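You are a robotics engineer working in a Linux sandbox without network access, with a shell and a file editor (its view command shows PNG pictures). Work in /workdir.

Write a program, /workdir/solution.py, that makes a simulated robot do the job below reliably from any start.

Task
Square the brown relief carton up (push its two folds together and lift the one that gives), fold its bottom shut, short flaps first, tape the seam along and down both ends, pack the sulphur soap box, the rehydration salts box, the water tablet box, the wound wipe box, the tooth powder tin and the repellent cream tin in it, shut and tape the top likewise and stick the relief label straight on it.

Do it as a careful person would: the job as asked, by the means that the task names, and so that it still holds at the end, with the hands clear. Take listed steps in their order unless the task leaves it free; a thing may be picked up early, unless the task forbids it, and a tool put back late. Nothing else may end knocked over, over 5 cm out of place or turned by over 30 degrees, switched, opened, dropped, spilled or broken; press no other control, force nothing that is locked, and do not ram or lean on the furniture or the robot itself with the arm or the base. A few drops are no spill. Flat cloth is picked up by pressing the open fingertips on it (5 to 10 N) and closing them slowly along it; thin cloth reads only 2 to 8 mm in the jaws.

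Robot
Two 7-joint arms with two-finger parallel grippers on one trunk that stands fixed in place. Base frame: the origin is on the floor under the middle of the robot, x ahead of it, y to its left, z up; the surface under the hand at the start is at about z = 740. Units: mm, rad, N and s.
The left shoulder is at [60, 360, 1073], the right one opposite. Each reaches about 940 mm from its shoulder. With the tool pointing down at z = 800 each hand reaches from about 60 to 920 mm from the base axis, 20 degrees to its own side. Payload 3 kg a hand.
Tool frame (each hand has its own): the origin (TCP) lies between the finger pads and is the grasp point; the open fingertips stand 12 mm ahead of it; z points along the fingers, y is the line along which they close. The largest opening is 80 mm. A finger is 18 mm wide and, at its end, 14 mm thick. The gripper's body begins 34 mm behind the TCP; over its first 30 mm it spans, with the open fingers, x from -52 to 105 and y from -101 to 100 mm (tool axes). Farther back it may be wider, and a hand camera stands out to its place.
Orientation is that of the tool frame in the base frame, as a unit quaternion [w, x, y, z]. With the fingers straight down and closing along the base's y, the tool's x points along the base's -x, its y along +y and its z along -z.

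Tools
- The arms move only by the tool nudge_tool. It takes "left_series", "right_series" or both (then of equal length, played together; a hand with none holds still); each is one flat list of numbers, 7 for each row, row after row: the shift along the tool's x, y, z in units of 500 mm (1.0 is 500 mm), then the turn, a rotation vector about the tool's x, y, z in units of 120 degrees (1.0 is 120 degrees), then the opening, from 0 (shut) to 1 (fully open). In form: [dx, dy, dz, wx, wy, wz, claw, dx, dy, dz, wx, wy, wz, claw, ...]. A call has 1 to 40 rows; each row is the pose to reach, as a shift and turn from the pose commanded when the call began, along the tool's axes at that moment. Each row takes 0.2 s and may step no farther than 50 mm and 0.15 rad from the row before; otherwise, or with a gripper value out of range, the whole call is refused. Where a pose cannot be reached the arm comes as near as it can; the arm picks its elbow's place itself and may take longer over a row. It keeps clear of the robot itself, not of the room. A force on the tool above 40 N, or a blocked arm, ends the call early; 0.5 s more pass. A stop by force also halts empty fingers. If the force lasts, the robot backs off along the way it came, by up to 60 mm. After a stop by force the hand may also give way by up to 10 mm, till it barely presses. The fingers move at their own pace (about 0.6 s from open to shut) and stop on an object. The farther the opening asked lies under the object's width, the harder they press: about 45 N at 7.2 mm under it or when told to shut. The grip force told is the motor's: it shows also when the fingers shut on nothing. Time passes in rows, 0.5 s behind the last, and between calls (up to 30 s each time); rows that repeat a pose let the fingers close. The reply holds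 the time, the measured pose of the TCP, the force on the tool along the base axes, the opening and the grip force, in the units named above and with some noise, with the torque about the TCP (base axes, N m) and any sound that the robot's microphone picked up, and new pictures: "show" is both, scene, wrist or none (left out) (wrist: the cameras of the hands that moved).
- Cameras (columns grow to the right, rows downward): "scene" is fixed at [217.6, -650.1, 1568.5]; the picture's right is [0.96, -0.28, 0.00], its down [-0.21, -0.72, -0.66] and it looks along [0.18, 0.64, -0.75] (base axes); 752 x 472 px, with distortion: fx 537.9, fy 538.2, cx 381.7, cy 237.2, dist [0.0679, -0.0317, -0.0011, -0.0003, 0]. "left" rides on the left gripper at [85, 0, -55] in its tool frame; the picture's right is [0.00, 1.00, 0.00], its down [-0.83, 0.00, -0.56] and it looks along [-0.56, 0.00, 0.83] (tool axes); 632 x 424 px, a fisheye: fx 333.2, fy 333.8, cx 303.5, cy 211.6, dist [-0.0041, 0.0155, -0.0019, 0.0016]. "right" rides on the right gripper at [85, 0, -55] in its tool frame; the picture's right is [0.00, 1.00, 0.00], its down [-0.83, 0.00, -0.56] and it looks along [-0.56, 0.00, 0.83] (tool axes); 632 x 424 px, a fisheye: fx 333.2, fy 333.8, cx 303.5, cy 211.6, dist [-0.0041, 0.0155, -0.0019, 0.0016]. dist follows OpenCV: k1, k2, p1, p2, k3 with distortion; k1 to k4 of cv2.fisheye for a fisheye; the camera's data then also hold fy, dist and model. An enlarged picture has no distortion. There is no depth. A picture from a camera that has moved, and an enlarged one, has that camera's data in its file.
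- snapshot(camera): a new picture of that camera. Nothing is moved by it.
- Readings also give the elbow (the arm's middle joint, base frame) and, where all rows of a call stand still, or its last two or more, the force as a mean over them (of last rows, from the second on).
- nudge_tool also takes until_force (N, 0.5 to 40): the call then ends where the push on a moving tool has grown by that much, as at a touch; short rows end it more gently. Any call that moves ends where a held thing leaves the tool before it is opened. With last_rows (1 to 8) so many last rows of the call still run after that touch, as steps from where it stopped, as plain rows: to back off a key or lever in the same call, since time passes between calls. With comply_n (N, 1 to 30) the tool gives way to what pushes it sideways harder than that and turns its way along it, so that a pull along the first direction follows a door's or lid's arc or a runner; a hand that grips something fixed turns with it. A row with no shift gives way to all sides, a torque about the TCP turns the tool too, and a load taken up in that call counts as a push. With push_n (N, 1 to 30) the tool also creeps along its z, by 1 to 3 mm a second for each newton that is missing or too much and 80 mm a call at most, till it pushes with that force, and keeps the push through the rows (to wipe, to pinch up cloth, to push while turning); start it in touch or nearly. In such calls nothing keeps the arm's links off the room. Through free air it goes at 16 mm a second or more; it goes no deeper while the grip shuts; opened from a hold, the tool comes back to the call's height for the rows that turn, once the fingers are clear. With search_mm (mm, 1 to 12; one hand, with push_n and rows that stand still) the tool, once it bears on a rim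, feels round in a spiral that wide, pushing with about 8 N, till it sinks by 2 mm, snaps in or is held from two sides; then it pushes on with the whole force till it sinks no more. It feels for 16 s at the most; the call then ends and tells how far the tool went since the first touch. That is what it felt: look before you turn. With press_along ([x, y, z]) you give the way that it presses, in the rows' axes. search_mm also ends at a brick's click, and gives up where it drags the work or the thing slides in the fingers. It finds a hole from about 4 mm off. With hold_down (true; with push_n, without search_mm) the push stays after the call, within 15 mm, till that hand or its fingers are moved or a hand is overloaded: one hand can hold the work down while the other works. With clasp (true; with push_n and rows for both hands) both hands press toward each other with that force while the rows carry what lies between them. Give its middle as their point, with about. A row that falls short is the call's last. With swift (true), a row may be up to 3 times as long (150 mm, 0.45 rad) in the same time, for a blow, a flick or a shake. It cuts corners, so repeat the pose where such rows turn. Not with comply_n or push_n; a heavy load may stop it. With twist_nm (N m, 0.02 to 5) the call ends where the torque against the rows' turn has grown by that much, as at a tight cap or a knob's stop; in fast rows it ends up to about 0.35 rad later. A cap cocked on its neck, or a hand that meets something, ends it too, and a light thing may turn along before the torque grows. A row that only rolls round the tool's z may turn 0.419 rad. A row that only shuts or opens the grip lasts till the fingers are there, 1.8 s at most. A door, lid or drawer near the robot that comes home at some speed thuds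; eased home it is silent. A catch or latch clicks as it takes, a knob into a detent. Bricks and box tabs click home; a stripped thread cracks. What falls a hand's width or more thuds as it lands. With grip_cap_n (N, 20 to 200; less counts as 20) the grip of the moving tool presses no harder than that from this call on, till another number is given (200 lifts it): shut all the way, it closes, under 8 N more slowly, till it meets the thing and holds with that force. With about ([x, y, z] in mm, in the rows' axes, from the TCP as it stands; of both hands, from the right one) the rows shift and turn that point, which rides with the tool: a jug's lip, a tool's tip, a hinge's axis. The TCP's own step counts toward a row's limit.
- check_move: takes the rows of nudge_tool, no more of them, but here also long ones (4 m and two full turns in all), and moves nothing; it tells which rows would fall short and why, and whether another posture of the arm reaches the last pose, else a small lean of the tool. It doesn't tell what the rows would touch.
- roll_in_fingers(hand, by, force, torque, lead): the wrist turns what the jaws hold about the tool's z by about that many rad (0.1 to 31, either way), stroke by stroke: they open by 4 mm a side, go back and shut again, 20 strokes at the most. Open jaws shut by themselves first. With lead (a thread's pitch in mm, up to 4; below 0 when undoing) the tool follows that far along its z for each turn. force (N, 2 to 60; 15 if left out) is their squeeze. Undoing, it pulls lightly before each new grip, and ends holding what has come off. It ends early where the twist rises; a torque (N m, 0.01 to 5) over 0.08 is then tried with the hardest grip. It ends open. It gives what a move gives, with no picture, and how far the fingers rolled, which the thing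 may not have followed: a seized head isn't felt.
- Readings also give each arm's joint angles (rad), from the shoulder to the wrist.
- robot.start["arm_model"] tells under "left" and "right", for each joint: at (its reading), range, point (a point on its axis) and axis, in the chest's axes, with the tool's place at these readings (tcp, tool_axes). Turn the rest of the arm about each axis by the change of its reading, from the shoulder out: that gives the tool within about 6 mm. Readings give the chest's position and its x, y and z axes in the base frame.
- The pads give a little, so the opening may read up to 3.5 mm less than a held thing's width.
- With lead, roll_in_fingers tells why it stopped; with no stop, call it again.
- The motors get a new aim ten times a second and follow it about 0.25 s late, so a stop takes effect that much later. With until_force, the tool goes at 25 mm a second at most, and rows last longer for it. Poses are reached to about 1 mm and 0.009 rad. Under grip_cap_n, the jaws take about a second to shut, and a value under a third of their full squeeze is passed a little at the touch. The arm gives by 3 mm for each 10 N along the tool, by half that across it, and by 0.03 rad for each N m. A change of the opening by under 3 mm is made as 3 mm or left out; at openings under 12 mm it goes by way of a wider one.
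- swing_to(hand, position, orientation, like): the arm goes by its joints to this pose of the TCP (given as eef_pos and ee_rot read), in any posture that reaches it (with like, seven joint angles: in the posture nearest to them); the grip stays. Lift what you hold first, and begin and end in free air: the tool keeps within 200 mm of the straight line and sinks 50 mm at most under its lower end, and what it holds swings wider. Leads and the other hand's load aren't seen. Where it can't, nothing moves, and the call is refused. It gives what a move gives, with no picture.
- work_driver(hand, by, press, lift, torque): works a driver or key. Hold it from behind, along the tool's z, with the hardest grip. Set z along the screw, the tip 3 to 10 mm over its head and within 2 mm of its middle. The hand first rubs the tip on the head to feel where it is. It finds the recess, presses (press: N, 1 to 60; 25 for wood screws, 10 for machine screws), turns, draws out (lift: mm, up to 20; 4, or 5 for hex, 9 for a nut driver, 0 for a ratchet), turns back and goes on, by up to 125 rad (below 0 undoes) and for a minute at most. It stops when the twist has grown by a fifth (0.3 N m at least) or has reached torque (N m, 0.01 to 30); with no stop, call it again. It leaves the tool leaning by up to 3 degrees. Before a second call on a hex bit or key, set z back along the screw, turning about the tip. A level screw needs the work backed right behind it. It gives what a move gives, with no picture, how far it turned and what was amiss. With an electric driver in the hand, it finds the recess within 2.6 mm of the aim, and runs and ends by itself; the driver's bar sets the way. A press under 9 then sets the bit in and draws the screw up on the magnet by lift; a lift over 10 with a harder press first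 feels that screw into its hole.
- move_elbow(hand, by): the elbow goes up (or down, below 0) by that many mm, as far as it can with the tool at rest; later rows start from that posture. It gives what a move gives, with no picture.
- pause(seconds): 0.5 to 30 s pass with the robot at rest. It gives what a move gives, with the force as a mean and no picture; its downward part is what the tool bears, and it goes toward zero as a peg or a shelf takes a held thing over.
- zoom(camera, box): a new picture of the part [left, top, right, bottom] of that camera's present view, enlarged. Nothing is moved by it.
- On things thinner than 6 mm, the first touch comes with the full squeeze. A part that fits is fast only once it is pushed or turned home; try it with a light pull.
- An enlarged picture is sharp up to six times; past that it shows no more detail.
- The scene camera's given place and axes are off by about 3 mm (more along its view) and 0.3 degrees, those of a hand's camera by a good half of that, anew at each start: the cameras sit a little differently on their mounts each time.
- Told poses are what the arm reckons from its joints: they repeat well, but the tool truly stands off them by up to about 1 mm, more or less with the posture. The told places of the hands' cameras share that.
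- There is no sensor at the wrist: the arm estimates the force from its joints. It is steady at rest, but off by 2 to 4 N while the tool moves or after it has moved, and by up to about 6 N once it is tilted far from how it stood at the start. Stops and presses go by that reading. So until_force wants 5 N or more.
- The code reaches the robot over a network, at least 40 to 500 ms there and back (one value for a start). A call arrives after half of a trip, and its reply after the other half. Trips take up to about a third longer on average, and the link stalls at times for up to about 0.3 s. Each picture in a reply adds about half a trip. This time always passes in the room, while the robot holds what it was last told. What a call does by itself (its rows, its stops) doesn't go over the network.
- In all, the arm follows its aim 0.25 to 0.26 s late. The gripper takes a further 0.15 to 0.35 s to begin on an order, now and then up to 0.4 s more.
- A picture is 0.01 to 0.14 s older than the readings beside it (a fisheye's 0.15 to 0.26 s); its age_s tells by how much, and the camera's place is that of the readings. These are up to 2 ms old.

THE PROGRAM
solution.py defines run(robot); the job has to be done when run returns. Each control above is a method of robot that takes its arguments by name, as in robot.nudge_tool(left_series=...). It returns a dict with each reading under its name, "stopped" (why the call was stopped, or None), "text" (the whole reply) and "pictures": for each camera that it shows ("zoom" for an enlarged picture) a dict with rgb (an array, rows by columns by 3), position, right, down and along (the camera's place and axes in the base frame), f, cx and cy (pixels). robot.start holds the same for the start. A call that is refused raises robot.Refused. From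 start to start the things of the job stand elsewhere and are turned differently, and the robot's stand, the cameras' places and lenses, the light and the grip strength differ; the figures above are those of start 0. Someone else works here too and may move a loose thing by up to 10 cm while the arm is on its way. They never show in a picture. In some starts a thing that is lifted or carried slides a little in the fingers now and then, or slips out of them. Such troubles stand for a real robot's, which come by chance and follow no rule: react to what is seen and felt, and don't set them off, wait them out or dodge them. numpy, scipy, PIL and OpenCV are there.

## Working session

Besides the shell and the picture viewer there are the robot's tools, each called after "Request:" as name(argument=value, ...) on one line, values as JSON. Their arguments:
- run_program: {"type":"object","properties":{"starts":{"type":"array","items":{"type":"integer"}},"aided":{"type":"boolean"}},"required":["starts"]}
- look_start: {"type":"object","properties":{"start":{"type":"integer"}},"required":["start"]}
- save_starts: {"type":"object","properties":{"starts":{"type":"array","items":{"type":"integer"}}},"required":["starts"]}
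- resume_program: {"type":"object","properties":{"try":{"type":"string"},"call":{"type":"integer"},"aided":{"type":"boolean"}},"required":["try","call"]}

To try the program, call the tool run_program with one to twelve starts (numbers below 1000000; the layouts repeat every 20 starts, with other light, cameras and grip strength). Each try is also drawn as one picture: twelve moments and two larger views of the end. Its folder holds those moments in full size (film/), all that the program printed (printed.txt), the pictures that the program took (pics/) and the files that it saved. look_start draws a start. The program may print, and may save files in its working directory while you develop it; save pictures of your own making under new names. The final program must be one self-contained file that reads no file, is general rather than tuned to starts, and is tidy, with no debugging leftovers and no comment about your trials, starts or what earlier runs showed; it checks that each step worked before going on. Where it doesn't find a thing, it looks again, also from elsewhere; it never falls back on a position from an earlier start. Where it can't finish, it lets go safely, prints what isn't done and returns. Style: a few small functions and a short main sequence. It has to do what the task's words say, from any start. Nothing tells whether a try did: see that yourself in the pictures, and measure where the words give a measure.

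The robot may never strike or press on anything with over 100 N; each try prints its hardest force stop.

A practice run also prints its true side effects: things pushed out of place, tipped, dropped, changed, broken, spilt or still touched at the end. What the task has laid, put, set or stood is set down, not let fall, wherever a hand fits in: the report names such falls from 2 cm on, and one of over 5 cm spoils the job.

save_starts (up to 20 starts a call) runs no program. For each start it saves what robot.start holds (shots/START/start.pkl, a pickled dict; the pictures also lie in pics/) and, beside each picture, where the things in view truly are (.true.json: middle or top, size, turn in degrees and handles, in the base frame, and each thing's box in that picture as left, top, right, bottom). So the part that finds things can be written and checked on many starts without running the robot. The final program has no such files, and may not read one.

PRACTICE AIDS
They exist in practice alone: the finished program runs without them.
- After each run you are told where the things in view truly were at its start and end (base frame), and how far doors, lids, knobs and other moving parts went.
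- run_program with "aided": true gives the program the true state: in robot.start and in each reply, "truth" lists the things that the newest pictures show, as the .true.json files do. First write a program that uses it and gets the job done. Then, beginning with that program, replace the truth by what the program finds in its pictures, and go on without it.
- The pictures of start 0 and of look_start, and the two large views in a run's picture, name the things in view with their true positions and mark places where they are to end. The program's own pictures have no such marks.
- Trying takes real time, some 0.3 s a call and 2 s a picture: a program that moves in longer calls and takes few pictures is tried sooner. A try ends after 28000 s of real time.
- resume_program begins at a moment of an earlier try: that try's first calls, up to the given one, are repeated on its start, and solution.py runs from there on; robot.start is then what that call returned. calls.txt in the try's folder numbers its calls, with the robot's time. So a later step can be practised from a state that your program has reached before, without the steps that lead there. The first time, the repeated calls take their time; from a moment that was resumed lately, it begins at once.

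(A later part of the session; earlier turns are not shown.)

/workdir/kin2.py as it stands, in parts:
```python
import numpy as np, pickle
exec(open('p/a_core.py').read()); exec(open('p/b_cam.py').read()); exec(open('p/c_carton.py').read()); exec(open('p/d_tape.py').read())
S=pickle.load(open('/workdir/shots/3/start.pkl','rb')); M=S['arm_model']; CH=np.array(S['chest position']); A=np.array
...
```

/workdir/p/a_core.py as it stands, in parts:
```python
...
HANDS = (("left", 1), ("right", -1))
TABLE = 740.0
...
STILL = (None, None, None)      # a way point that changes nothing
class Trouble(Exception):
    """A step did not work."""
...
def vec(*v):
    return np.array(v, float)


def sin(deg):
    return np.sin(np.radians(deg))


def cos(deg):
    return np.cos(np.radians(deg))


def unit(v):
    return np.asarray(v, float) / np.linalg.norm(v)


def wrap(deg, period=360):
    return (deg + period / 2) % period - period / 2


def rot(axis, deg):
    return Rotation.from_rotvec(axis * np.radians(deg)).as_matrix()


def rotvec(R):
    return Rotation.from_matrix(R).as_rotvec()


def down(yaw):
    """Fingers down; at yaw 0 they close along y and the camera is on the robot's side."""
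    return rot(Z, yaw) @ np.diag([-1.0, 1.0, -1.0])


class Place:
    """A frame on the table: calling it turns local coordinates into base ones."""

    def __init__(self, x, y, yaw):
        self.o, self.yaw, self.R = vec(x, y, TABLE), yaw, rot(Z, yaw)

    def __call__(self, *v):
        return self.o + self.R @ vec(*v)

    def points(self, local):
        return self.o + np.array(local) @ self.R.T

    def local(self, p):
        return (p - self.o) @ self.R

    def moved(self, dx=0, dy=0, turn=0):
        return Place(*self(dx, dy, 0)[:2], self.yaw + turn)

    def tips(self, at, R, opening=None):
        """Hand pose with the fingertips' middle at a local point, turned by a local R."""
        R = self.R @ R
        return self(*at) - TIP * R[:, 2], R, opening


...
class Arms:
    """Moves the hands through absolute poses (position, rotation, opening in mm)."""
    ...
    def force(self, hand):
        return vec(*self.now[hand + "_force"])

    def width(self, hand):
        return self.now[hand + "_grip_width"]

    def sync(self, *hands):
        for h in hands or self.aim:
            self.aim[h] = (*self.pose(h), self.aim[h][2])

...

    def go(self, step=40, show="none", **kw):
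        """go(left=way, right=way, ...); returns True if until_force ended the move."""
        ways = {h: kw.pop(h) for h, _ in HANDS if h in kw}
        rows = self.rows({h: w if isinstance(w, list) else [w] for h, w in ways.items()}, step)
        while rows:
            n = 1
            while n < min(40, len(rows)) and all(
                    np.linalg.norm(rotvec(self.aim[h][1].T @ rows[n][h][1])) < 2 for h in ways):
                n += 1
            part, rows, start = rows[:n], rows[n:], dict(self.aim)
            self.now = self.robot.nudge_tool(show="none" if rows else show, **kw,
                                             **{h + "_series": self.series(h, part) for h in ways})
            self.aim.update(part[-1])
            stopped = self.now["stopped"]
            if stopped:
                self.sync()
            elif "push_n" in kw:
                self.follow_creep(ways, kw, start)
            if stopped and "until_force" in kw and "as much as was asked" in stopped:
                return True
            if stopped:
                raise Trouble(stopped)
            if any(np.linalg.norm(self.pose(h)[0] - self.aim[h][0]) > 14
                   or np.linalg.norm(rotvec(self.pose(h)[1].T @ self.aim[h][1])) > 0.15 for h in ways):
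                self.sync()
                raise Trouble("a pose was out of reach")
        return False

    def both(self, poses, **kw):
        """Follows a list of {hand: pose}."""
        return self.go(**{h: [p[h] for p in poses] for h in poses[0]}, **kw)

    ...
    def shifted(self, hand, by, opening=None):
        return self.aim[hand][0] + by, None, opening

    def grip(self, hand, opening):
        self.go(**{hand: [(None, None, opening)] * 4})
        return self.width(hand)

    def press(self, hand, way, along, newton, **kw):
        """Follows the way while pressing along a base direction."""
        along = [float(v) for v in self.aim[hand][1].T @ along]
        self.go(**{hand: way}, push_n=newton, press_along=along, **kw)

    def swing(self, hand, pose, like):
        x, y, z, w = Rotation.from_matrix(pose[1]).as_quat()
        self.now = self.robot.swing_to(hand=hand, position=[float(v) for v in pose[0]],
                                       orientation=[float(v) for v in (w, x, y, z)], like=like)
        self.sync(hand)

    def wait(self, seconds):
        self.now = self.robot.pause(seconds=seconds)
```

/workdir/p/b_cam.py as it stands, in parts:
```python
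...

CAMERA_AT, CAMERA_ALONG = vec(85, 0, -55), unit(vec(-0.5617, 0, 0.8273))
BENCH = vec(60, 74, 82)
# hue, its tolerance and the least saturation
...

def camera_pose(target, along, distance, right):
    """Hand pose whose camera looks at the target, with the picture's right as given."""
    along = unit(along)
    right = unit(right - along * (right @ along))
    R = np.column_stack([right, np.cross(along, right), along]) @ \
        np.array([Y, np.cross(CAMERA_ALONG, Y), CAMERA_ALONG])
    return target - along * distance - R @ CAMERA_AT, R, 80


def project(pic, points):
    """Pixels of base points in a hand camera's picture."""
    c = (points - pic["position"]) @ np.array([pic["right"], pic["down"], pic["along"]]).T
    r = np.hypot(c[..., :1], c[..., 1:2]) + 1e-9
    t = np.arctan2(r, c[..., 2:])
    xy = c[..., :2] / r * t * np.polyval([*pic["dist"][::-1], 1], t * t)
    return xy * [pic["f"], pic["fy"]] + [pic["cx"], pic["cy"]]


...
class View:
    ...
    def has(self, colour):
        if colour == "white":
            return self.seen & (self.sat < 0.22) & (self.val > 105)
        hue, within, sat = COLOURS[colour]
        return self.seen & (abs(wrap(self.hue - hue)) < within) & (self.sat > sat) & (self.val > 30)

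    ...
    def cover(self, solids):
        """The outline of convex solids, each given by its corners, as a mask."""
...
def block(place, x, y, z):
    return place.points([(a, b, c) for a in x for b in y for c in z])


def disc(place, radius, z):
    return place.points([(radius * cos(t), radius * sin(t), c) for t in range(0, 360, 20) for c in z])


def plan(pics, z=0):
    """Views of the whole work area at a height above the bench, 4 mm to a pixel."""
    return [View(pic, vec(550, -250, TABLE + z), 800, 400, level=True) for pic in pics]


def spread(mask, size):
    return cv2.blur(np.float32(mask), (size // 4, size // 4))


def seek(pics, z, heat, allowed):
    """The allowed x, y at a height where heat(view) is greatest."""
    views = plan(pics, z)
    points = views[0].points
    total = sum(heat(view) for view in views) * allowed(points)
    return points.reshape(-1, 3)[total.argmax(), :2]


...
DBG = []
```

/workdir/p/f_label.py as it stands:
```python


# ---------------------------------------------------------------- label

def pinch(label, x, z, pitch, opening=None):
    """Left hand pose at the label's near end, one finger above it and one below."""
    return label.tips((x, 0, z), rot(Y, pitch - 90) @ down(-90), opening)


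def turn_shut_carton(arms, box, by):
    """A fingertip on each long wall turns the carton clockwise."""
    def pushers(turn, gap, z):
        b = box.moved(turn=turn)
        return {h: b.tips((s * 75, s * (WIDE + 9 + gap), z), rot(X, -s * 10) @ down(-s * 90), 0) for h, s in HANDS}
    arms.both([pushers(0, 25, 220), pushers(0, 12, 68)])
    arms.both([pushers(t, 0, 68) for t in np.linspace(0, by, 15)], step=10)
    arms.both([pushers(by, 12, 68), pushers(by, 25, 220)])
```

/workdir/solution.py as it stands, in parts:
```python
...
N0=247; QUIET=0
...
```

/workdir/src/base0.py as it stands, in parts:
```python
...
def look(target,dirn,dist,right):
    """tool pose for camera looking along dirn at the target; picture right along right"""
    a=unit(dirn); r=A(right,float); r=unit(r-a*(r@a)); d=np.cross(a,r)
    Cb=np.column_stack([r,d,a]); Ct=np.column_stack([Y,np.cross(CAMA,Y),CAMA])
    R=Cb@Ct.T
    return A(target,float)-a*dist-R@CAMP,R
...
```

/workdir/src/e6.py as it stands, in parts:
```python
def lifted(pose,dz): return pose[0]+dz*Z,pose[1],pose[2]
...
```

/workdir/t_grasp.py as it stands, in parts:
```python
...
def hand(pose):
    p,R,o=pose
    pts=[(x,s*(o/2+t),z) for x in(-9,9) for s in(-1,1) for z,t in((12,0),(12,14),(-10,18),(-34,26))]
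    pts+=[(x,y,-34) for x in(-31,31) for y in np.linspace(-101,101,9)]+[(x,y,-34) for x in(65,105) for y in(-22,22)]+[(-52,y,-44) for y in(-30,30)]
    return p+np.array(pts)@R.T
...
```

```bash
cd /workdir; cp -r p p_old; python3 - <<'E'
s=open('p/a_core.py').read()
s=s.replace('''    def go(self, step=40, show="none", **kw):''','''    def go(self, step=40, show="none", slack=14, **kw):''')
s=s.replace('''            if any(np.linalg.norm(self.pose(h)[0] - self.aim[h][0]) > 14
                   or np.linalg.norm(rotvec(self.pose(h)[1].T @ self.aim[h][1])) > 0.15 for h in ways):
                self.sync()
                raise Trouble("a pose was out of reach")
''','''            short = max(max(np.linalg.norm(self.pose(h)[0] - self.aim[h][0]),
                            90 * np.linalg.norm(rotvec(self.pose(h)[1].T @ self.aim[h][1]))) for h in ways)
            if short > 14:
                self.sync(*ways)
            if short > slack:
                raise Trouble("a pose was out of reach")
''')
s=s.replace('''    def wait(self, seconds):''','''    def look(self, **ways):
        """Goes there, comes to rest and gives those hands' pictures."""
        self.go(slack=80, **ways)
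        self.go(show="wrist", **{h: STILL for h in ways})
        return [dict(self.now["pictures"][h], opening=self.width(h)) for h in ways]

    def wait(self, seconds):''')
s=s.replace('''class Place:''','''def lifted(pose, by):
    return pose[0] + by * Z, pose[1], pose[2]


class Place:''')
open('p/a_core.py','w').write(s)
s=open('p/b_cam.py').read()
s=s.replace("CAMERA_AT, CAMERA_ALONG = vec(85, 0, -55), unit(vec(-0.5617, 0, 0.8273))\n","")
i=s.index('def camera_pose'); j=s.index('def project')
s=s[:i]+'''def camera_pose(target, yaw, tilt, distance):
    """Hand pose whose camera has the target clear of the fingers; tilt 0 looks straight down."""
    R = rot(Z, yaw) @ rot(Y, 24 - tilt) @ down(0)
    return target - R @ (vec(85, 0, -55) + distance * vec(-sin(24), 0, cos(24))), R, 80


'''+s[j:]
open('p/b_cam.py','w').write(s)
E
rm p/c_carton.py p/d_tape.py p/e_pack.py p/f_label.py
cat > p/c_things.py <<'E'
# ---------------------------------------------------------------- the things and their shapes

LONG, WIDE = 111.0, 97.0        # half the carton's outer length and width
FLAP = 95.0
RIM, UPTURNED = 94.0, 186.5     # height of the upper creases, upright and bottom up
FLOOR = 8.0
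SEAM = 28                       # the seam's heading at which the right arm can tape it

# colour, size; then row, column and height of its place in the carton, and the hand's lean there
GOODS = {"sulphur soap box": ("yellow", (78, 48, 28), 1, 1, 0, 15),
         "water tablet box": ("blue", (70, 42, 24), -1, 1, 0, 16),
         "rehydration salts box": ("orange", (72, 48, 32), -1, -1, 0, 8),
         "wound wipe box": ("green", (66, 50, 30), 1, -1, 0, 10),
         "tooth powder tin": ("red", (46, 46, 34), -1, 1, 24, 3),
         "repellent cream tin": ("purple", (50, 50, 28), 1, 1, 28, 3)}


def flat_shape(place):
    """The flat carton; its place is the middle of the long wall that lies underneath."""
    return [block(place, (-141, 141), (-301, 110), (0, 9))]


def tube_shape(place, corner):
    """The opened carton on that wall, with the angle that the next wall makes with the bench."""
    return [place.points([(x, y - s * cos(corner), 1 + s * sin(corner))
                          for x in (-141, 141) for y in (-LONG, LONG) for s in (0, 2 * WIDE - 1)])]


def box_shape(crease):
    """The standing carton with its shear and the angles of the left, near, right and far flap."""
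    def shape(place, shear, *flaps):
        solids = [block(Place(0, 0, 0), (-LONG, LONG), (-WIDE, WIDE), (0, crease))]
        for side, phi in zip((0, 90, 180, 270), np.clip(flaps, -120, 90)):
            a, b = (WIDE, LONG) if side % 180 else (LONG, WIDE)
            solids.append(Place(0, 0, side).points([(x, b - s * sin(phi), crease + s * cos(phi) + 2)
                                                    for x in (3 - a, a - 3) for s in (0, FLAP - 2)]))
        return [place.points(c - TABLE * Z + np.outer(c[:, 1], X) * sin(shear)) for c in solids]
    return shape


def gun_shape(place):
    """The red parts of the tape gun: handle and hub."""
    return [block(place, (-153, -26), (-32, -7), (17, 42)), disc(place.moved(34, 8), 37, (56,))]


def label_shape(z):
    return lambda place: [block(place, (-55, 55), (-45.5, 45.5), (z,))]


def good_shape(size):
    l, w, h = size
    return lambda place: [disc(place, l / 2, (0, h)) if l == w else block(place, (-l / 2, l / 2), (-w / 2, w / 2), (0, h))]


def near(place, radius):
    return lambda points: np.linalg.norm((points - place.o)[..., :2], axis=-1) < radius


def find_flat(pics, allowed):
    middle = seek(pics, 5, lambda view: spread(view.has("card"), 280), allowed)
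    guesses = [(*Place(*middle, yaw)(0, 95, 0)[:2], yaw) for yaw in range(-60, 61, 15)]
    place, _, match = fit(pics, "card", flat_shape, guesses, (20, 20, 8))
    return place if match > 0.85 else None


def find_gun(pics, allowed):
    hub = seek(pics, 56, lambda view: spread(view.has("red"), 70), allowed)
    guesses = [(*Place(*hub, yaw)(-34, -8, 0)[:2], yaw) for yaw in range(-90, 91, 10)]
    place, _, match = fit(pics, "red", gun_shape, guesses, (8, 8, 5))
    return place if match > 0.75 else None


def find_label(pics, allowed):
    middle = seek(pics, 75, lambda v: spread(v.has("white"), 90) * spread(v.seen & (v.val < 55), 150), allowed)
    place, _, match = fit(pics, "white", label_shape(75), [(*middle, yaw) for yaw in range(-40, 41, 10)], (8, 8, 5))
    return place if match > 0.6 else None


def find_good(pics, allowed, name):
    colour, size = GOODS[name][:2]
    middle = seek(pics, size[2], lambda view: spread(view.has(colour) + 0.2 * view.has("white"), 48), allowed)
    guesses = [(*middle, yaw) for yaw in range(0, 180, 15)]
    place, _, match = fit(pics, colour, good_shape(size), guesses, (6, 6, 10), glossy=True)
    return place if match > 0.6 else None


def search(arms, hand, place, find, *what):
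    """Looks for a thing around a place, from one side after another."""
    for yaw, distance in ((0, 400), (-50, 450), (40, 520)):
        pics = arms.look(**{hand: [arms.raised(hand, 300), camera_pose(place.o, yaw, 24, distance)]})
        found = find(pics, near(place, distance / 2), *what)
        if found:
            return found
    raise Trouble(f"nothing found by {find.__name__} {' '.join(what)}")


def carton_views(arms, box, hands=("left", "right")):
    """Pictures of the carton from either side."""
    sides = {"left": (-55, [.5, .3, .4, 1.9, 0, 1, 0]), "right": (90, [.5, -.3, -.5, 2.2, 0, 1, -2])}
    poses = {h: camera_pose(box(0, 0, 110), sides[h][0], 38, 520) for h in hands}
    arms.go(slack=80, **{h: arms.raised(h, 350) for h in hands})
    for h in hands:
        arms.swing(h, poses[h], sides[h][1])
    return arms.look(**poses)


def find_box(arms, box, crease, flaps, hands=("left", "right")):
    """Measures the standing carton; gives its place and the angles of its flaps."""
    pics = carton_views(arms, box, hands)
    guesses = [(*box(dx, dy, 0)[:2], box.yaw + turn, 0, *flaps)
               for dx in (-50, 0, 50) for dy in (-50, 0, 50) for turn in (-15, 0, 15)]
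    place, rest, match = fit(pics, "card", box_shape(crease), guesses, (15, 15, 6, 4, 15, 15, 15, 15))
    if match < 0.8:
        raise Trouble("the carton does not stand as it should")
    return place, rest[1:]


# ---------------------------------------------------------------- the bench

def hand_points(pose):
    """Points on the underside of a hand."""
    p, R, opening = pose
    fingers = [(x, s * (opening / 2 + t), z) for x in (-9, 9) for s in (-1, 1)
               for z, t in ((12, 0), (12, 14), (-10, 18), (-34, 26))]
    body = [(x, y, -34) for x in (-31, 31) for y in np.linspace(-101, 101, 9)]
    camera = [(x, y, z) for x, z in ((65, -34), (105, -34), (-52, -44)) for y in (-25, 25)]
    return p + np.array(fingers + body + camera) @ R.T


def room(points, blocks):
    """Least distance of the points from blocks (place, size) that stand on the bench."""
    return min(((abs(place.local(points)) - vec(*size) * [.5, .5, 1]).max(1)).min() for place, size in blocks)


class Bench:
    """Where everything lies at the start, and the places chosen to work at."""

    def __init__(self, arms):
        pics = arms.look(left=camera_pose(vec(400, 90, TABLE), 0, 6, 520),
                         right=camera_pose(vec(400, -440, TABLE), 0, 6, 520))
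        self.find_edges(pics)
        pics += arms.look(left=camera_pose(vec(self.front + 300, self.left - 150, TABLE), 0, 24, 560),
                          right=camera_pose(vec(self.front + 300, self.left - 720, TABLE), 0, 24, 560))
        self.find_things(arms, pics[::2], pics[1::2])
        self.choose_places(pics[1::2])

    def find_edges(self, pics):
        views = plan(pics)
        blue = cv2.erode(np.uint8(sum(view.has("bench") for view in views) > 0), np.ones((5, 5))) > 0
        low, high = np.percentile(views[0].points[blue], (0.2, 99.8), axis=0)
        self.front, self.right, self.left = low[0] - 6, low[1] - 6, high[1] + 6

    def holds(self, points):
        x, y = points[..., 0], points[..., 1]
        return (x > self.front + 10) & (x < self.front + 480) & (y > self.right) & (y < self.left)

    def find_things(self, arms, left, right):
        def beside(low, high):
            return lambda p: self.holds(p) & (self.flat.local(p)[..., 1] > low) & (self.flat.local(p)[..., 1] < high)

        middle = Place(self.front + 200, (self.left + self.right) / 2, 0)
        self.flat = find_flat(left + right, self.holds) or search(arms, "right", middle, find_flat)
        self.gun = find_gun(right, beside(-900, -300)) or search(arms, "right", self.flat.moved(0, -420), find_gun)
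        self.label = find_label(left, beside(115, 450)) or search(arms, "left", self.flat.moved(90, 200), find_label)
        self.feeder = [(self.label.moved(28), (120, 118, 76)), (self.label, (110, 91, 76))]
        self.goods = {name: find_good(left, lambda p: beside(115, 900)(p) & ~near(self.label, 70)(p), name)
                      or search(arms, "left", self.label.moved(-60, 150), find_good, name) for name in GOODS}

    def blocks(self, but=None):
        return self.feeder + [(place, GOODS[name][1]) for name, place in self.goods.items() if name != but]

    def choose_places(self, pics):
        self.opening = Place(max(self.front + 115, 390), self.label.o[1] - 170, 0)
        while room(np.vstack([hand_points(self.opening.tips((0, 125, 1), down(-90), 45)),
                              block(self.opening, (-141, 141), (110,), (0,))]), self.blocks()) < 15:
            self.opening = self.opening.moved(0, -5)
        self.park = Place(self.front + 200, max(self.opening.o[1] - 510, self.right + 75), 0)
        leaflet = np.vstack([v.points[cv2.erode(np.uint8(v.seen & (v.sat < 0.2) & (v.val > 70)), np.ones((4, 4))) > 0]
                             for v in plan(pics)] + [vec(999, self.label.o[1] - 170, 0)])
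        self.back = leaflet[(leaflet[:, 0] > self.front + 330) & (abs(leaflet[:, 1] - self.label.o[1] + 170) < 60), 0].min()
        self.spot = max((Place(self.front + dx, self.label.o[1] - dy, SEAM)
                         for dx in range(110, 290, 10) for dy in range(150, 340, 10)), key=self.worth)

    def worth(self, box):
        """How well a place suits the work on the standing carton."""
        feeder = np.vstack([block(p, (-l / 2, l / 2), (-w / 2, w / 2), (0,)) for p, (l, w, _) in self.feeder])
        margins = (770 - np.linalg.norm(box.o[:2] - (60, 360)),
                   np.linalg.norm(box(-126, 0, 0)[:2] - (60, -360)) - 275,
                   room(feeder, [(box, (250, 390, 99)), (box.moved(190), (140, 110, 99))]),
                   self.back - 195 - box.o[0], box.o[0] - self.front - 120)
        goods = room(np.array([place.o for place in self.goods.values()]), [(box, (226, 366, 99))])
        return 3 * min(*margins, 0) + min(*margins, 30) + min(goods, 70) / 2
E
python3 - <<'E'
s=open('/workdir/p/a_core.py').read()
s=s.replace('''    def grip(self''','''    def raised(self, hand, height):
        return self.shifted(hand, Z * max(0, TABLE + height - self.aim[hand][0][2]))

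    def grip(self''')
open('/workdir/p/a_core.py','w').write(s)
E
cat > p/d_carton.py <<'E'
# ---------------------------------------------------------------- setting the carton up

def drag_flat(arms, flat, to):
    """Slides the flat carton under two fingertips to where both hands have room."""
    for _ in range(4):
        flat = search(arms, "right", flat.moved(0, -95), find_flat)
        if np.linalg.norm(flat.o - to.o) < 14 and abs(flat.yaw) < 4:
            return flat
        a, b = flat(0, -95, 0), to(0, -95, 0)
        way = [Place(*(a + t * (b - a))[:2], flat.yaw * (1 - t * t)).tips((0, 0, 8), down(0), 80)
               for t in np.linspace(0, 1, 8)]
        arms.go(right=[lifted(way[0], 100), lifted(way[0], 12)])
        arms.press("right", [STILL] * 12, -Z, 8)
        arms.press("right", [lifted(pose, arms.aim["right"][0][2] - pose[0][2]) for pose in way], -Z, 8, step=10)
        flat = to
    raise Trouble("the flat carton would not slide")


def at_folds(flat, left, right, z):
    return {"left": (flat(0, left, z), flat.R @ down(-90), 45), "right": (flat(0, right, z), flat.R @ down(90), 45)}


def lifting(flat, angle, bite, stop):
    """The left hand stops one fold while the right one pushes the other up on its arc."""
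    return {"left": at_folds(flat, stop, 0, 13)["left"],
            "right": at_folds(flat, 0, bite - 119 - 190 * cos(angle), 7 + 190 * sin(angle))["right"]}


def squeezing(flat, angle):
    """Both hands at the folds while the carton stands on the crease between them."""
    rise = np.degrees(np.arctan2(190 * sin(angle), 220 + 190 * cos(angle))) - 11
    lean, y = 0.3 * max(0, angle - 75), -110 - 0.35 * (angle - 30)
    left = vec(0, y + 220 * cos(rise) + 9 * cos(lean), 13 + 220 * sin(rise) - 9 * sin(lean))
    right = vec(0, y - 190 * cos(angle - rise) - 9 * cos(lean / 2), 7 + 190 * sin(angle - rise) - 9 * sin(lean / 2))
    return {"left": (flat(*left), flat.R @ rot(X, -lean) @ down(-90), 45),
            "right": (flat(*right), flat.R @ rot(X, lean / 2) @ down(90), 45)}


def square_up(arms, flat):
    """Pushes the two folds together and on past square, so that the carton stays open."""
    arms.both([at_folds(flat, 125, -315, z) for z in (220, 40)])
    arms.both([at_folds(flat, 125, -315, 13)], step=10)
    arms.both([at_folds(flat, 112, -303, 13)], step=3)
    arms.both([lifting(flat, angle, 8, 111) for angle in (4, 6, 8, 10)])
    arms.both([lifting(flat, *at, 117) for at in ((13, 7), (16, 6), (20, 4), (25, 2), (30, 1))])
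    arms.both([squeezing(flat, angle) for angle in np.linspace(33, 128, 25)])
    arms.wait(30)
    arms.both([squeezing(flat, angle) for angle in range(122, 85, -4)])
    arms.go(left=arms.shifted("left", vec(0, 60, 60)), right=arms.shifted("right", vec(0, -40, 60)))
    guesses = [(*flat(0, dy, 0)[:2], flat.yaw, 85) for dy in range(-120, 1, 20)]
    tube, (corner,), match = fit(carton_views(arms, flat.moved(0, -70)), "card", tube_shape, guesses, (15, 15, 5, 8))
    if match < 0.85 or not 68 < corner < 112:
        raise Trouble("the carton did not stay square")
    return tube.moved(0, -135 / np.tan(np.radians(corner)))


def clasp(box, half, z, roll=0, steep=False):
    """The right fingertips lie flat on one wall and turn it; a left fingertip is its pivot."""
    pitch, side, drop = (35, 10, 13) if steep else (12, 13, 9)
    return {"left": box.tips((-13, half + 9 * sin(pitch) + 14 * sin(side), z - drop),
                             rot(Z, -side) @ rot(X, pitch - 90) @ down(90), 0),
            "right": box.tips((0, -half, z), rot(Y, roll) @ rot(X, 90) @ down(-90), 60)}


def tumble(arms, box, to, half, heights, angle):
    """Lifts the carton between both hands and turns its near side up by the angle."""
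    above = clasp(box, half + 70, 350, -angle)
    arms.swing("left", above["left"], [.5, .3, .3, 2.2, 2.3, .6, .4])
    arms.swing("right", above["right"], [.5, .4, -.7, 1.9, .9, 2, .4 - np.radians(angle)])
    arms.both([above, clasp(box, half + 30, heights[0], -angle)])
    arms.both([clasp(box, half - 6, heights[0], -angle)], step=5)
    if (arms.force("left") - arms.force("right")) @ box.R[:, 1] < 12:
        raise Trouble("the carton is not between the hands")
    low = heights[1] < 120
    arms.both([clasp(b, half - 6, 195, roll) for b, roll in ((box, -angle), (to, -angle * 0.75), (to, -angle / 2), (to, 0))]
              + [clasp(to, half - 6, max(120, heights[1] + 10), 0, steep) for steep in (False, low)], step=15)
    arms.both([clasp(to, half - 6, heights[1] - 2, 0, low)], step=5)
    arms.both([clasp(to, half + 20, heights[1], 0, low)], step=8)
    arms.both([clasp(to, half + 70, 350, 0, low)])


def stand_bottom_up(arms, tube, spot):
    tumble(arms, tube, Place(spot.o[0] + 39, spot.o[1], 0), LONG, (135, 141), 90)
    return find_box(arms, Place(*spot.o[:2], 90), UPTURNED, (0, 0, 0, 0))[0]


def tuck_short_flaps(arms, box):
    """Folds the bottom's short flaps far in, so that they spring back no more than to level."""
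    def pushing(phi, lean, reach=42, out=0):
        poses = {}
        for h, s in HANDS:
            R = rot(X, -s * lean) @ down(0)
            at = vec(24, s * (LONG + 2 + out - reach * sin(phi)), UPTURNED + reach * cos(phi)) - s * 14 * R[:, 1]
            poses[h] = box.moved(turn=-90).tips(at, R, 0)
        return poses

    way = [pushing(phi, np.interp(phi, (0, 66, 110, 125, 155), (75, 35, 35, 32, 14))) for phi in range(0, 156, 5)]
    arms.both([pushing(0, 40, 150, 60), pushing(0, 75, 42, 40)] + way[::3] + way[-1:])
    arms.wait(30)
    arms.both(way[:11:-3] + [pushing(30, 45, 60), pushing(0, 30, 150, 60)])


def steer(arms, box, to):
    """Pinches the left flap and slides the upturned carton to a place."""
    def pinching(t, up, opening):
        place = Place(*(box.o + t * (to.o - box.o))[:2], box.yaw + t * (to.yaw - box.yaw))
        return place(0, WIDE - 1, UPTURNED + 75 + up), place.R @ down(0), opening

    arms.go(left=camera_pose(box(0, 0, 110), -55, 45, 600), right=pinching(0, 110, 60), slack=80)
    arms.go(right=pinching(0, 0, 60), step=20)
    if arms.grip("right", 0) < 0.8:
        raise Trouble("the flap was not between the fingers")
    arms.go(right=[pinching(t, 1, 0) for t in np.linspace(0, 1, 12)])
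    arms.grip("right", 60)
    arms.go(right=pinching(1, 80, 60))


def on_flap(box, side, crease, phi, reach=58, lean=25, out=0, skew=0):
    """The fingertips on the outside of a flap that is folded in by phi; side 0 is the left wall."""
    R = rot(X, -lean)
    at = vec(0, (LONG if side % 180 else WIDE) + out - reach * sin(phi) + 3 * cos(phi),
             crease + reach * cos(phi) + 5 * sin(phi)) + np.clip(90 - phi - lean, -9, 9) * R[:, 1]
    return box.moved(turn=side).tips(at, rot(Y, skew) @ R @ down(-90), 0 if skew else 50)


def on_long_flaps(box, crease, *how):
    return {"left": on_flap(box, 0, crease, *how), "right": on_flap(box, 180, crease, *how)}


def crease_long_flaps(arms, box, crease):
    """Keeps the long flaps down till their creases have set, and lets them go."""
    arms.wait(30)
    arms.both([on_long_flaps(box, crease, *how) for how in ((70,), (45,), (30, 80), (0, 170, 10, 40))])


def fold_bottom(arms, box, spot):
    tuck_short_flaps(arms, box)
    box, _ = find_box(arms, box, UPTURNED, (0, 90, 0, 90))
    steer(arms, box, spot)
    box, _ = find_box(arms, spot, UPTURNED, (0, 90, 0, 90))
    arms.both([on_long_flaps(box, UPTURNED, *how) for how in ((0, 170, 10, 40), (0, 62, 25, 30))])
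    arms.both([on_long_flaps(box, UPTURNED, phi) for phi in (*range(0, 91, 10), 93)])
    crease_long_flaps(arms, box, UPTURNED)
    return box


def turn_upright(arms, box):
    """Turns the carton over and bends its long flaps out of the hand's way."""
    def splaying(phi, up=0):
        return {h: box.tips((0, s * (85 + 70 * sin(phi)), RIM + 2 + 70 * cos(phi) + up),
                            rot(X, -s * 8) @ down(-s * 90), 50) for h, s in HANDS}

    tumble(arms, box, box, WIDE, (117, 72), 180)
    box, _ = find_box(arms, box, RIM, (0, 0, 0, 0))
    arms.both([splaying(-7, 150), splaying(-7, 50)])
    arms.both([splaying(phi) for phi in (-7, *range(0, 101, 10))], step=15)
    arms.wait(25)
    arms.both([splaying(70), splaying(40), splaying(40, 100)])
    return find_box(arms, box, RIM, (-62, 0, -62, 0))[0]


def fold_top(arms, box):
    """Folds the short flaps, and holds them down while the long ones follow."""
    def on_short_flaps(phi, out=0, up=0):
        return {h: lifted(on_flap(box, -s * 90, RIM, phi, 60 - phi / 9, lean, out, -12), up)
                for (h, s), lean in zip(HANDS, (8, 0))}

    def fold(hand, side):
        outside = on_flap(box, side, RIM, -65, 85, out=20)
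        arms.go(**{hand: [lifted(outside, 100), outside] + [
            on_flap(box, side, RIM, phi, np.interp(phi, (-65, 0), (85, 60))) for phi in (-65, *range(-60, 81, 10), 88)]})

    arms.both([on_short_flaps(0, 15, 90), on_short_flaps(0, 15)] + [on_short_flaps(phi) for phi in (*range(0, 91, 10), 96)])
    arms.wait(15)
    arms.both([on_short_flaps(70), on_short_flaps(45), on_short_flaps(45, 20, 70)])
    R = rot(X, 10) @ down(90)
    arms.go(left=box.tips((0, 230, 260), down(-90)))
    arms.go(right=[box.tips((0, -45, 230), R, 80), box.tips((0, -45, 150), R)])
    arms.go(right=box.tips((0, -45, 85), R), step=8)
    arms.press("right", [STILL] * 10, -Z, 10, hold_down=True)
    fold("left", 0)
    arms.press("left", [STILL] * 8, -Z, 10, hold_down=True)
    arms.go(right=[box.tips((0, -55, 130), R), box.tips((0, -70, 220), R)])
    fold("right", 180)
    arms.go(right=on_flap(box, 180, RIM, 92, 60))
    crease_long_flaps(arms, box, RIM)


E
cat > p/e_tape.py <<'E'
# ---------------------------------------------------------------- taping

ROLLER = vec(139, -52, 30)                  # in the gun's frame: nose, roll side, up
GUN_GRIP = vec(-45, -19.5, 30), rot(Y, -18) @ down(0)


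def gun_grip(gun, up=0, opening=None):
    return gun(*GUN_GRIP[0]) + up * Z, gun.R @ GUN_GRIP[1], opening


def take_gun(arms, gun):
    """Picks the gun up by its handle; gives the place where it lay."""
    for _ in range(4):
        gun = search(arms, "right", gun, find_gun)
        seen = find_gun(arms.look(right=[gun_grip(gun, 200, 60), gun_grip(gun, 70)]), near(gun, 150))
        if not seen or np.linalg.norm(seen.o - gun.o) > 15:
            continue
        gun = seen
        arms.go(right=[gun_grip(gun, 45), gun_grip(gun)], step=15)
        if 19 < arms.grip("right", 0) < 27:
            arms.go(right=gun_grip(gun, 30), step=10)
            return gun
        arms.grip("right", 60)
    raise Trouble("the tape gun could not be picked up")


def lay_gun(arms, gun):
    arms.go(right=gun_grip(gun, 20), step=25)
    arms.go(right=gun_grip(gun, 1), step=5)
    arms.grip("right", 60)
    arms.go(right=gun_grip(gun, 150))


def roller_at(box, x, z, tilt, y=0):
    """Hand pose that puts the roller over the seam; the handle leans by tilt toward -x."""
    nose, side = vec(sin(tilt), 0, -cos(tilt)), vec(cos(tilt), 0, sin(tilt))
    R = box.R @ np.column_stack([nose, side, np.cross(nose, side)])
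    return box(x, y, z) + R @ (GUN_GRIP[0] - ROLLER), R @ GUN_GRIP[1], None


def hold(arms, box, at, R, opening):
    """The left fingertips come down on the carton's top and stay pressing."""
    arms.go(left=box.tips(at + Z * 5, R, opening), step=15)
    arms.press("left", [STILL] * 8, -Z, 14, hold_down=True)


def flatten(arms, box, top):
    """Pushes both long flaps down and holds them, leaning clear of the right arm."""
    R = rot(Y, -30) @ down(0)
    arms.go(left=[box.tips((-40, 100, top + 130), R, 80), box.tips((-40, 0, top + 80), R)])
    arms.go(left=box.tips((-40, 0, top + 7), R), step=15)
    hold(arms, box, vec(-72, 0, top + 2), rot(Z, -52) @ R, 80)


def stroke(arms, box, top):
    """Rolls the tape up the far end, along the seam and down the near end, and cuts it."""
    def move(*way, step=8):
        arms.go(right=[roller_at(box, x, top + z, *rest) for x, z, *rest in way], step=step)

    def roll(way, along, newton, step=5):
        arms.press("right", [roller_at(box, x, top + z, tilt) for x, z, tilt in way], box.R @ along, newton, step=step)
        p, R, _ = arms.aim["right"]
        return box.local(p - R @ GUN_GRIP[1].T @ (GUN_GRIP[0] - ROLLER)) - top * Z

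    tilt = -10 if top > 150 else 0
    arms.go(right=arms.raised("right", 280))
    arms.swing("right", roller_at(box, 20, 290, 0, -200), [-.8, .7, .6, 1.3, .6, 2.1, 1])
    move((132, 50, 0, -60), (132, 30, tilt), (132, -55, tilt), (128, -55, tilt), step=30)
    x = roll([(128, -55, tilt)] * 8, -X, 5)[0]
    x = roll([(x, -8, tilt)], -X, 5)[0]
    move((x + 2, 4, tilt), (x + 1, 12, tilt), (x - 4, 16, tilt), (104, 16, tilt / 2), (102, 15, 0))
    z = roll([(102, 15, 0)] * 6 + [(50, 15, 0)], -Z, 8)[2]
    arms.go(left=[arms.shifted("left", 30 * Z), arms.shifted("left", box.R @ vec(35, 170, 100))])
    z = roll([(-60, z, 3)], -Z, 8, 8)[2]
    R = rot(X, -20) @ down(-90)
    arms.go(left=[box.tips((85, 150, top + 70), R, 30), box.tips((80, 30, top + 40), R)])
    hold(arms, box, vec(80, 30, top + 3), R, 30)
    z = roll([(-104, z, 3)], -Z, 8)[2]
    move((-106, z + 8, 3), (-110, z + 8, 52), (-120, z + 4, 52), (-125, 2, 52), (-125, -6, 52))
    x = roll([(-125, -6, 52)] * 6, X, 4)[0]
    move((x, -55, 52), step=5)
    move((x, -55, 43), (x, -55, 40), (x, -55, 40))
    move((-140, -50, 40), (-150, 30, 20), step=15)
    arms.go(left=[box.tips((80, 40, top + 50), R), box.tips((60, 200, top + 120), R)])
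    move((-60, 40, 0, -200), step=40)


def tape_shut(arms, box, crease, gun, gun_to):
    """Tapes the seam and lays the gun down; gives the carton's place."""
    arms.go(right=camera_pose(box(0, 0, 110), 90, 38, 520))
    flatten(arms, box, crease + 3)
    box, _ = find_box(arms, box, crease, (90, 90, 90, 90), ["right"])
    take_gun(arms, gun)
    stroke(arms, box, crease + 3)
    arms.go(right=gun_grip(gun_to, 200))
    lay_gun(arms, gun_to)
    box, flaps = find_box(arms, box, crease, (80, 90, 80, 90))
    if min(flaps[::2]) < 78:
        raise Trouble("the tape does not hold the flaps")
    return box


E
cat > p/f_pack.py <<'E'
# ---------------------------------------------------------------- packing

DEPTH = 14.0                    # how far the fingertips reach down a thing's sides
CARRY = 240.0


def heading(R):
    """The yaw of a hand that points down, within the left wrist's range."""
    return wrap(np.degrees(np.arctan2(-R[1, 0], -R[0, 0])) + 100) - 100


def travel(arms, pose):
    """A way for the left hand over everything on the bench to a pose."""
    p, R, _ = arms.raised("left", CARRY)[0], arms.aim["left"][1], None
    q, a, b = vec(*pose[0][:2], TABLE + CARRY), heading(R), heading(pose[1])
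    return [(p, R, None), *((p + t * (q - p), down(a + t * (b - a)), pose[2]) for t in (1 / 3, 2 / 3)), (q, *pose[1:]), pose]


def best_pose(place, turns, height, opening, blocks):
    """The roomiest way to bring the left fingertips down over a place, and the room it leaves."""
    def worth(pose):
        return min(room(hand_points(pose), blocks), 20) - abs(heading(pose[1]) + 80) / 40 - 99 * (abs(heading(pose[1]) + 95) > 150)

    pose = max((place.tips((0, 0, height), down(turn), opening) for turn in turns), key=worth)
    return pose, room(hand_points(pose), blocks)


def best_grasp(place, size, blocks):
    return best_pose(place, range(0, 360, 15 if size[0] == size[1] else 180), size[2] - DEPTH, size[1] + 22, blocks)


def slide_clear(arms, place, size, blocks):
    """Slides a thing under the shut fingertips to where the hand fits round it."""
    def worth(p):
        body = np.vstack([good_shape(size)(Place(*((p.o + place.o) / 2)[:2], p.yaw))[0], good_shape(size)(p)[0]])
        return min(best_grasp(p, size, blocks)[1], 20) + min(room(body, blocks), 10) - np.linalg.norm(p.o - place.o) / 20

    to = max((place.moved(d * cos(a), d * sin(a)) for d in (40, 70) for a in range(0, 360, 30)), key=worth)
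    pose = best_pose(place, range(0, 360, 15), size[2] + 2, 0, blocks)[0]
    arms.go(left=travel(arms, lifted(pose, 20)))
    arms.go(left=lifted(pose, 3), step=8)
    arms.press("left", [STILL] * 10, -Z, 6)
    arms.press("left", arms.shifted("left", to.o - place.o), -Z, 6, step=8)
    return to


def pick(arms, bench, box, name):
    """Takes one of the goods in the left hand."""
    size, place = GOODS[name][1], bench.goods[name]
    blocks = bench.blocks(name) + [(box, (226, 360, 190))]
    for _ in range(8):
        hover = lifted(best_grasp(place, size, blocks)[0], 90)
        was, place = place, find_good(arms.look(left=travel(arms, hover)), near(place, 60), name)
        if not place or np.linalg.norm(place.o - was.o) > 20:
            place = search(arms, "left", was, find_good, name)
            continue
        pose, free = best_grasp(place, size, blocks)
        if free < 6:
            place = slide_clear(arms, place, size, blocks)
            continue
        arms.go(left=[lifted(pose, 90), lifted(pose, DEPTH + 12)])
        if not arms.go(left=pose, step=5, until_force=10) and abs(arms.grip("left", 0) - size[1] + 1.5) < 4:
            return
        arms.grip("left", pose[2])
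    raise Trouble(f"the {name} could not be picked up")


def stow(arms, box, name):
    """Sets the held thing down in its place in the carton."""
    _, (_, width, height), row, column, z, lean = GOODS[name]
    R = rot(X, column * lean) @ down(0 if row > 0 else -180)
    at = vec(row * 45, column * (45 - (height - DEPTH) * sin(lean)), FLOOR + z + height - DEPTH + width / 2 * sin(lean))
    arms.go(left=travel(arms, box.tips(at + 30 * Z, R, 0)))
    arms.go(left=box.tips(at - 4 * Z, R), step=3, until_force=6)
    arms.grip("left", width + 10)
    arms.go(left=box.tips(vec(*at[:2], CARRY), R))


def pack(arms, bench, box):
    arms.go(right=gun_grip(bench.park, 350))
    for name in GOODS:
        pick(arms, bench, box, name)
        del bench.goods[name]
        stow(arms, box, name)
    return find_box(arms, box, RIM, (-62, 0, -62, 0))[0]


E
cat > p/g_label.py <<'E'
# ---------------------------------------------------------------- labelling

TOP = RIM + 2.5


def pinch(label, x, z, pitch, opening=None):
    """Left hand pose at the label's near end, one finger above it and one below."""
    return label.tips((x, 0, z), rot(Y, pitch - 90) @ down(-90), opening)


def turn_shut_carton(arms, box, by):
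    """A fingertip on each long wall turns the carton clockwise."""
    def pushers(turn, gap, z):
        b = box.moved(turn=turn)
        return {h: b.tips((s * 75, s * (WIDE + 9 + gap), z), rot(X, -s * 10) @ down(-s * 90), 0) for h, s in HANDS}

    arms.both([pushers(0, 25, 220), pushers(0, 12, 68)])
    arms.both([pushers(turn, 0, 68) for turn in np.linspace(0, by, 15)], step=10)
    arms.both([pushers(by, 12, 68), pushers(by, 25, 220)])
    return find_box(arms, box.moved(turn=by), RIM, (90, 90, 90, 90))[0]


def take_label(arms, label):
    label = search(arms, "left", label, find_label)
    arms.go(left=[label.tips((-100, 0, 250), down(-90), 44), pinch(label, -80, 150, 40), pinch(label, -60, 84, 40)])
    arms.go(left=pinch(label, -38, 84, 40), step=8)
    arms.go(left=pinch(label, -38, 90, 40, 20), step=8)
    arms.grip("left", 0)
    arms.go(left=[pinch(label, -35, 105, 40), pinch(label, -25, 135, 40), pinch(label, -25, 190, 40)], step=6)


def lay_label(arms, label):
    """Lays the label's far end down, holds it there and lets the rest follow."""
    R = rot(Y, 28) @ down(180)
    arms.go(left=pinch(label, -6, TOP + 130, 42), right=label.tips((60, -300, 280), down(180), 50))
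    arms.go(left=pinch(label, -6, TOP + 85, 42))
    arms.go(left=[pinch(label, x, TOP + z, 42) for x, z in ((-6, 72), (-20, 52), (-31, 28))], step=4)
    arms.go(right=[label.tips((70, -60, TOP + 130), R), label.tips((40, 0, TOP + 30), R)])
    arms.go(right=label.tips((38, 0, TOP + 8), R), step=8)
    arms.press("right", [STILL] * 8, -Z, 8, hold_down=True)
    arms.grip("left", 20)
    arms.go(left=pinch(label, -60, TOP + 42, 42), step=3)
    arms.go(left=[pinch(label, -110, TOP + 110, 42), pinch(label.moved(0, 200), -60, TOP + 200, 42)])
    for x in (40, 15, -15, -42):
        arms.go(right=[arms.shifted("right", 15 * Z), label.tips((x, 0, TOP + 15), down(180), 44),
                       label.tips((x, 0, TOP + 3), down(180))], step=15)
        arms.press("right", [STILL] * 8, -Z, 10)


def stick_label(arms, bench, box):
    box = turn_shut_carton(arms, box, -55)
    take_label(arms, bench.label)
    lay_label(arms, box.moved(0, 46))
    label, _, match = fit(carton_views(arms, box), "white", label_shape(TOP), [(*box(0, 46, 0)[:2], box.yaw)], (10, 10, 6))
    if match < 0.6 or abs(label.yaw - box.yaw) > 6:
        raise Trouble("the label is not straight on the carton")


E
cat > src/e.py <<'E'
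def main(a):
    b=Bench(a); dump(b)
    gun=take_gun(a,b.gun); lay_gun(a,b.park); T(a,'gun')
    flat=drag_flat(a,b.flat,b.opening)
    tube=square_up(a,flat)
    box=stand_bottom_up(a,tube,b.spot)
    box=fold_bottom(a,box,b.spot)
    box=tape_shut(a,box,UPTURNED,b.park,b.park)
    box=turn_upright(a,box)
    box=pack(a,b,box)
    fold_top(a,box)
    box=tape_shut(a,box,RIM,b.park,gun)
    stick_label(a,b,box)
    log('DONE')
E
cat > p/z_dev.py <<'E'
# ======== dev harness
import json, builtins, pickle
def log(*a):
    with open('log.txt','a') as f: f.write(' '.join(str(x) for x in a)+'\n')
def short(*a):
    log(*a)
    with open('short.txt','a') as f: f.write(' '.join(str(x) for x in a)+'\n')
SPY=[]
class Spy:
    def __init__(s,r): s.r=r; s.start=r.start; s.Refused=r.Refused; s.n=N0; s.truth={}; s.new={}; s.take(r.start); SPY.append(s)
    def take(s,o):
        s.new={t['name']:t for t in o.get('truth',[]) or []}; s.truth.update(s.new)
    def __getattr__(s,k):
        def f(**kw):
            try: o=getattr(s.r,k)(**kw)
            except s.r.Refused as e:
                short('REFUSED',s.n+1,k,kw.get('hand'),str(e)[:200]); raise
            s.n+=1
            if o.get('pictures'): s.take(o)
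            hs=[h for h in('left','right') if h+'_series' in kw or kw.get('hand')==h]
            if k in('nudge_tool','swing_to','move_elbow'):
                (short if o['stopped'] and 'as was asked' not in o['stopped'] else log)(f"{s.n}[{o['time']:.0f}]{'S' if k=='swing_to' else ''}"+''.join(f" {h[0]}{np.round(o[h+'_eef_pos']).astype(int).tolist()} F{np.round(o[h+'_force']).astype(int).tolist()}"+(f" w{o[h+'_grip_width']}" if o[h+'_grip_force']>2 else '')+(f" q{np.round(o[h+'_joint angles'],1).tolist()}" if not QUIET else '') for h in hs).replace(', ',','),(o['stopped'] or '')[8:130])
            ex=[l for l in o['text'].split('\n') if not l.startswith(('left_','right_','time','chest','left joints','right joints','stops so far','stopped in'))]
            if ex and k not in('zoom','snapshot'): short(f'   {s.n} TEXT',str(ex)[:200])
            return o
        return f
def P(p): return f"({p.o[0]:.0f},{p.o[1]:.0f},{p.yaw:.1f})" if p else 'None'
def dump(b):
    short('edges',*np.round([b.front,b.right,b.left,b.back]),'open',P(b.opening),'park',P(b.park),'spot',P(b.spot),'worth %.0f'%b.worth(b.spot))
    json.dump(SPY[0].truth,open('truth.json','w'))
def tr(new,*more):
    out=[]
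    for n,t in new.items():
        if n=='brown relief carton' and 'carton' in more: out.append(f"C{t['centre']} y{t['yaw']} t{t['tilt']}")
        elif n.endswith('inside') and 'carton' in more: out.append(f"I{t['top']}")
        elif 'now' in t and 'carton' in more:
            if abs(t['now'])>1.5: out.append(f"{''.join(w[0] if w!='back' else 'k' for w in n[20:].split())} {t['now']:.0f}")
        elif 'now' not in t and 'carton' not in n and any(m in n for m in more): out.append(f"{t.get('centre')} y{t.get('yaw')} t{t.get('tilt')}")
    return ' '.join(sorted(out)).replace('.0','').replace(', ',',')
def T(a,*more):
    a.robot.snapshot(camera='scene'); short('   T',tr(SPY[0].new,*more))
_fit=fit
def fit(pics,colour,shape,guesses,steps,glossy=False):
    r=_fit(pics,colour,shape,guesses,steps,glossy)
    key={'card':'carton','white':'relief label','yellow':'soap','blue':'water','orange':'salts','green':'wipe','purple':'repellent','red':'tooth' if glossy else 'gun'}[colour]
    short(f'  fit@{SPY[0].n}',key,P(r[0]),np.round(r[1]).astype(int).tolist() or '','%.2f'%r[2],'|',tr(SPY[0].new,key))
    views,scores,solids=DBG.pop(); ims=[]
    for v in views:
        im=np.uint8(np.clip(cv2.cvtColor(cv2.merge([v.hue,v.sat,v.val]),cv2.COLOR_HSV2BGR),0,255))
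        cv2.drawContours(im,cv2.findContours(v.cover(solids),cv2.RETR_LIST,cv2.CHAIN_APPROX_NONE)[0],-1,(255,0,255),1); ims.append(im)
    cv2.imwrite(f'fit_{SPY[0].n:03d}_{key.split()[-1]}.jpg',np.hstack(ims))
    return r
def traced(name):
    f=globals()[name]
    def g(*a,**k):
        short(f'> {name} @{SPY[0].n}',*[x for x in a if isinstance(x,str)]); return f(*a,**k)
    globals()[name]=g
for _n in 'take_gun lay_gun drag_flat square_up tumble tuck_short_flaps steer crease_long_flaps flatten stroke turn_upright pick slide_clear fold_top turn_shut_carton take_label lay_label'.split():
    if _n in globals(): traced(_n)
def peek(a,cam,box):
    return a.robot.zoom(camera=cam,box=box)['pictures']['zoom']
def run(robot):
    a=Arms(Spy(robot))
    for h,_ in HANDS:
        a.aim[h]=(*a.pose(h),0 if a.now[h+'_grip_force']>5 else min(80,a.width(h)))
    try: main(a)
    except Trouble as e:
        import traceback; short('TROUBLE',SPY[0].n,e,[f.name+':%d'%f.lineno for f in traceback.extract_tb(e.__traceback__) if f.name not in('g','run','main','go','both')]); robot.snapshot(camera='scene')
    except Exception as e:
        import traceback; short(traceback.format_exc()[-500:]); robot.snapshot(camera='scene')
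E
cat > S.sh <<'E'
#!/bin/bash
# S.sh [run number] [tail]: short logs
n=${1:-$(ls /workdir/runs | tail -1 | cut -c1-3)}
for d in /workdir/runs/${n}_*; do echo "## $d"; tail -n ${2:-200} $d/short.txt | cut -c1-${3:-220}; done
E
chmod +x S.sh; ./mk.sh 0 0; wc -l solution.py
```

```text
1023 solution.py
```

Request:
run_program(starts=[3], aided=true)

```text
start 3: the program ran to its end; ended at 99 s after 38 calls; force stops 0; side effects: none; picture: runs/060_start3/film.png
truly, at the start (base frame, mm): brown relief carton middle [403.0, -85.0, 742.0], turned -90.0 degrees; sulphur soap box middle [290.0, 134.0, 754.0], turned 53.0 degrees; brown relief carton inside top [363.0, -85.0, 838.0], turned -90.0 degrees; rehydration salts box middle [424.0, 316.0, 756.0], turned 82.0 degrees; water tablet box middle [286.0, 251.0, 752.0], turned -121.0 degrees; wound wipe box middle [397.0, 193.0, 755.0], turned 33.0 degrees; tooth powder tin middle [543.0, 265.0, 757.0], turned -21.0 degrees; repellent cream tin middle [629.0, 251.0, 754.0], turned -128.0 degrees; relief label middle [516.0, 116.0, 815.0], turned -90.0 degrees; carton leaflet middle [757.0, -180.0, 873.0], turned -90.0 degrees; brown relief carton left top flap middle [493.0, -70.0, 749.0], turned to 0.0 degrees (shut 90.0, open 0.0); brown relief carton front top flap middle [497.0, -85.0, 742.0], turned to 0.0 degrees (shut 90.0, open 0.0); brown relief carton back top flap middle [497.0, -275.0, 752.0], turned to 0.0 degrees (shut 90.0, open 0.0); label feeder middle [544.0, 116.0, 777.0], turned -90.0 degrees; brown relief carton left wall middle [403.0, -70.0, 749.0], turned to 2.0 degrees (shut 90.0, open 0.0); brown relief carton back wall middle [403.0, -275.0, 752.0], turned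 to 178.0 degrees (shut 90.0, open 0.0)
truly, at the end (base frame, mm): sulphur soap box middle [290.0, 134.0, 754.0], turned 53.0 degrees; brown relief carton inside top [354.0, -100.0, 839.0], turned -90.0 degrees; rehydration salts box middle [424.0, 316.0, 756.0], turned 82.0 degrees; water tablet box middle [286.0, 251.0, 752.0], turned -121.0 degrees; wound wipe box middle [397.0, 193.0, 755.0], turned 33.0 degrees; tooth powder tin middle [543.0, 265.0, 757.0], turned -21.0 degrees; repellent cream tin middle [629.0, 251.0, 754.0], turned -128.0 degrees; relief label middle [516.0, 116.0, 815.0], turned -90.0 degrees
truly, parts that move: brown relief carton left top flap turns from 90 (shut) to 0 (open) degrees: 0 at the start, 0 to 0.3 on the way, 0.3 at the end; brown relief carton front top flap turns from 90 (shut) to 0 (open) degrees: 0 at the start, 0 to 0 on the way, -0 at the end; brown relief carton back top flap turns from 90 (shut) to 0 (open) degrees: 0 at the start, 0 to 0.4 on the way, 0.4 at the end; brown relief carton left wall turns from 90 (shut) to 0 (open) degrees: 2 at the start, 2 to 2.1 on the way, 2 at the end; brown relief carton back wall turns from 90 (shut) to 0 (open) degrees: 178 at the start, 178 to 178 on the way, 178 at the end; brown relief carton back bottom flap turns from 90 (shut) to 0 (open) degrees: 0 at the start, 0 to 0.5 on the way, 0.5 at the end; brown relief carton right bottom flap turns from 90 (shut) to 0 (open) degrees: -0 at the start, -0 to -0 on the way, -0 at the end; brown relief carton right wall turns from 90 (shut) to 0 (open) degrees: 2 at the start, 2 to 2 on the way, 2 at the end
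```

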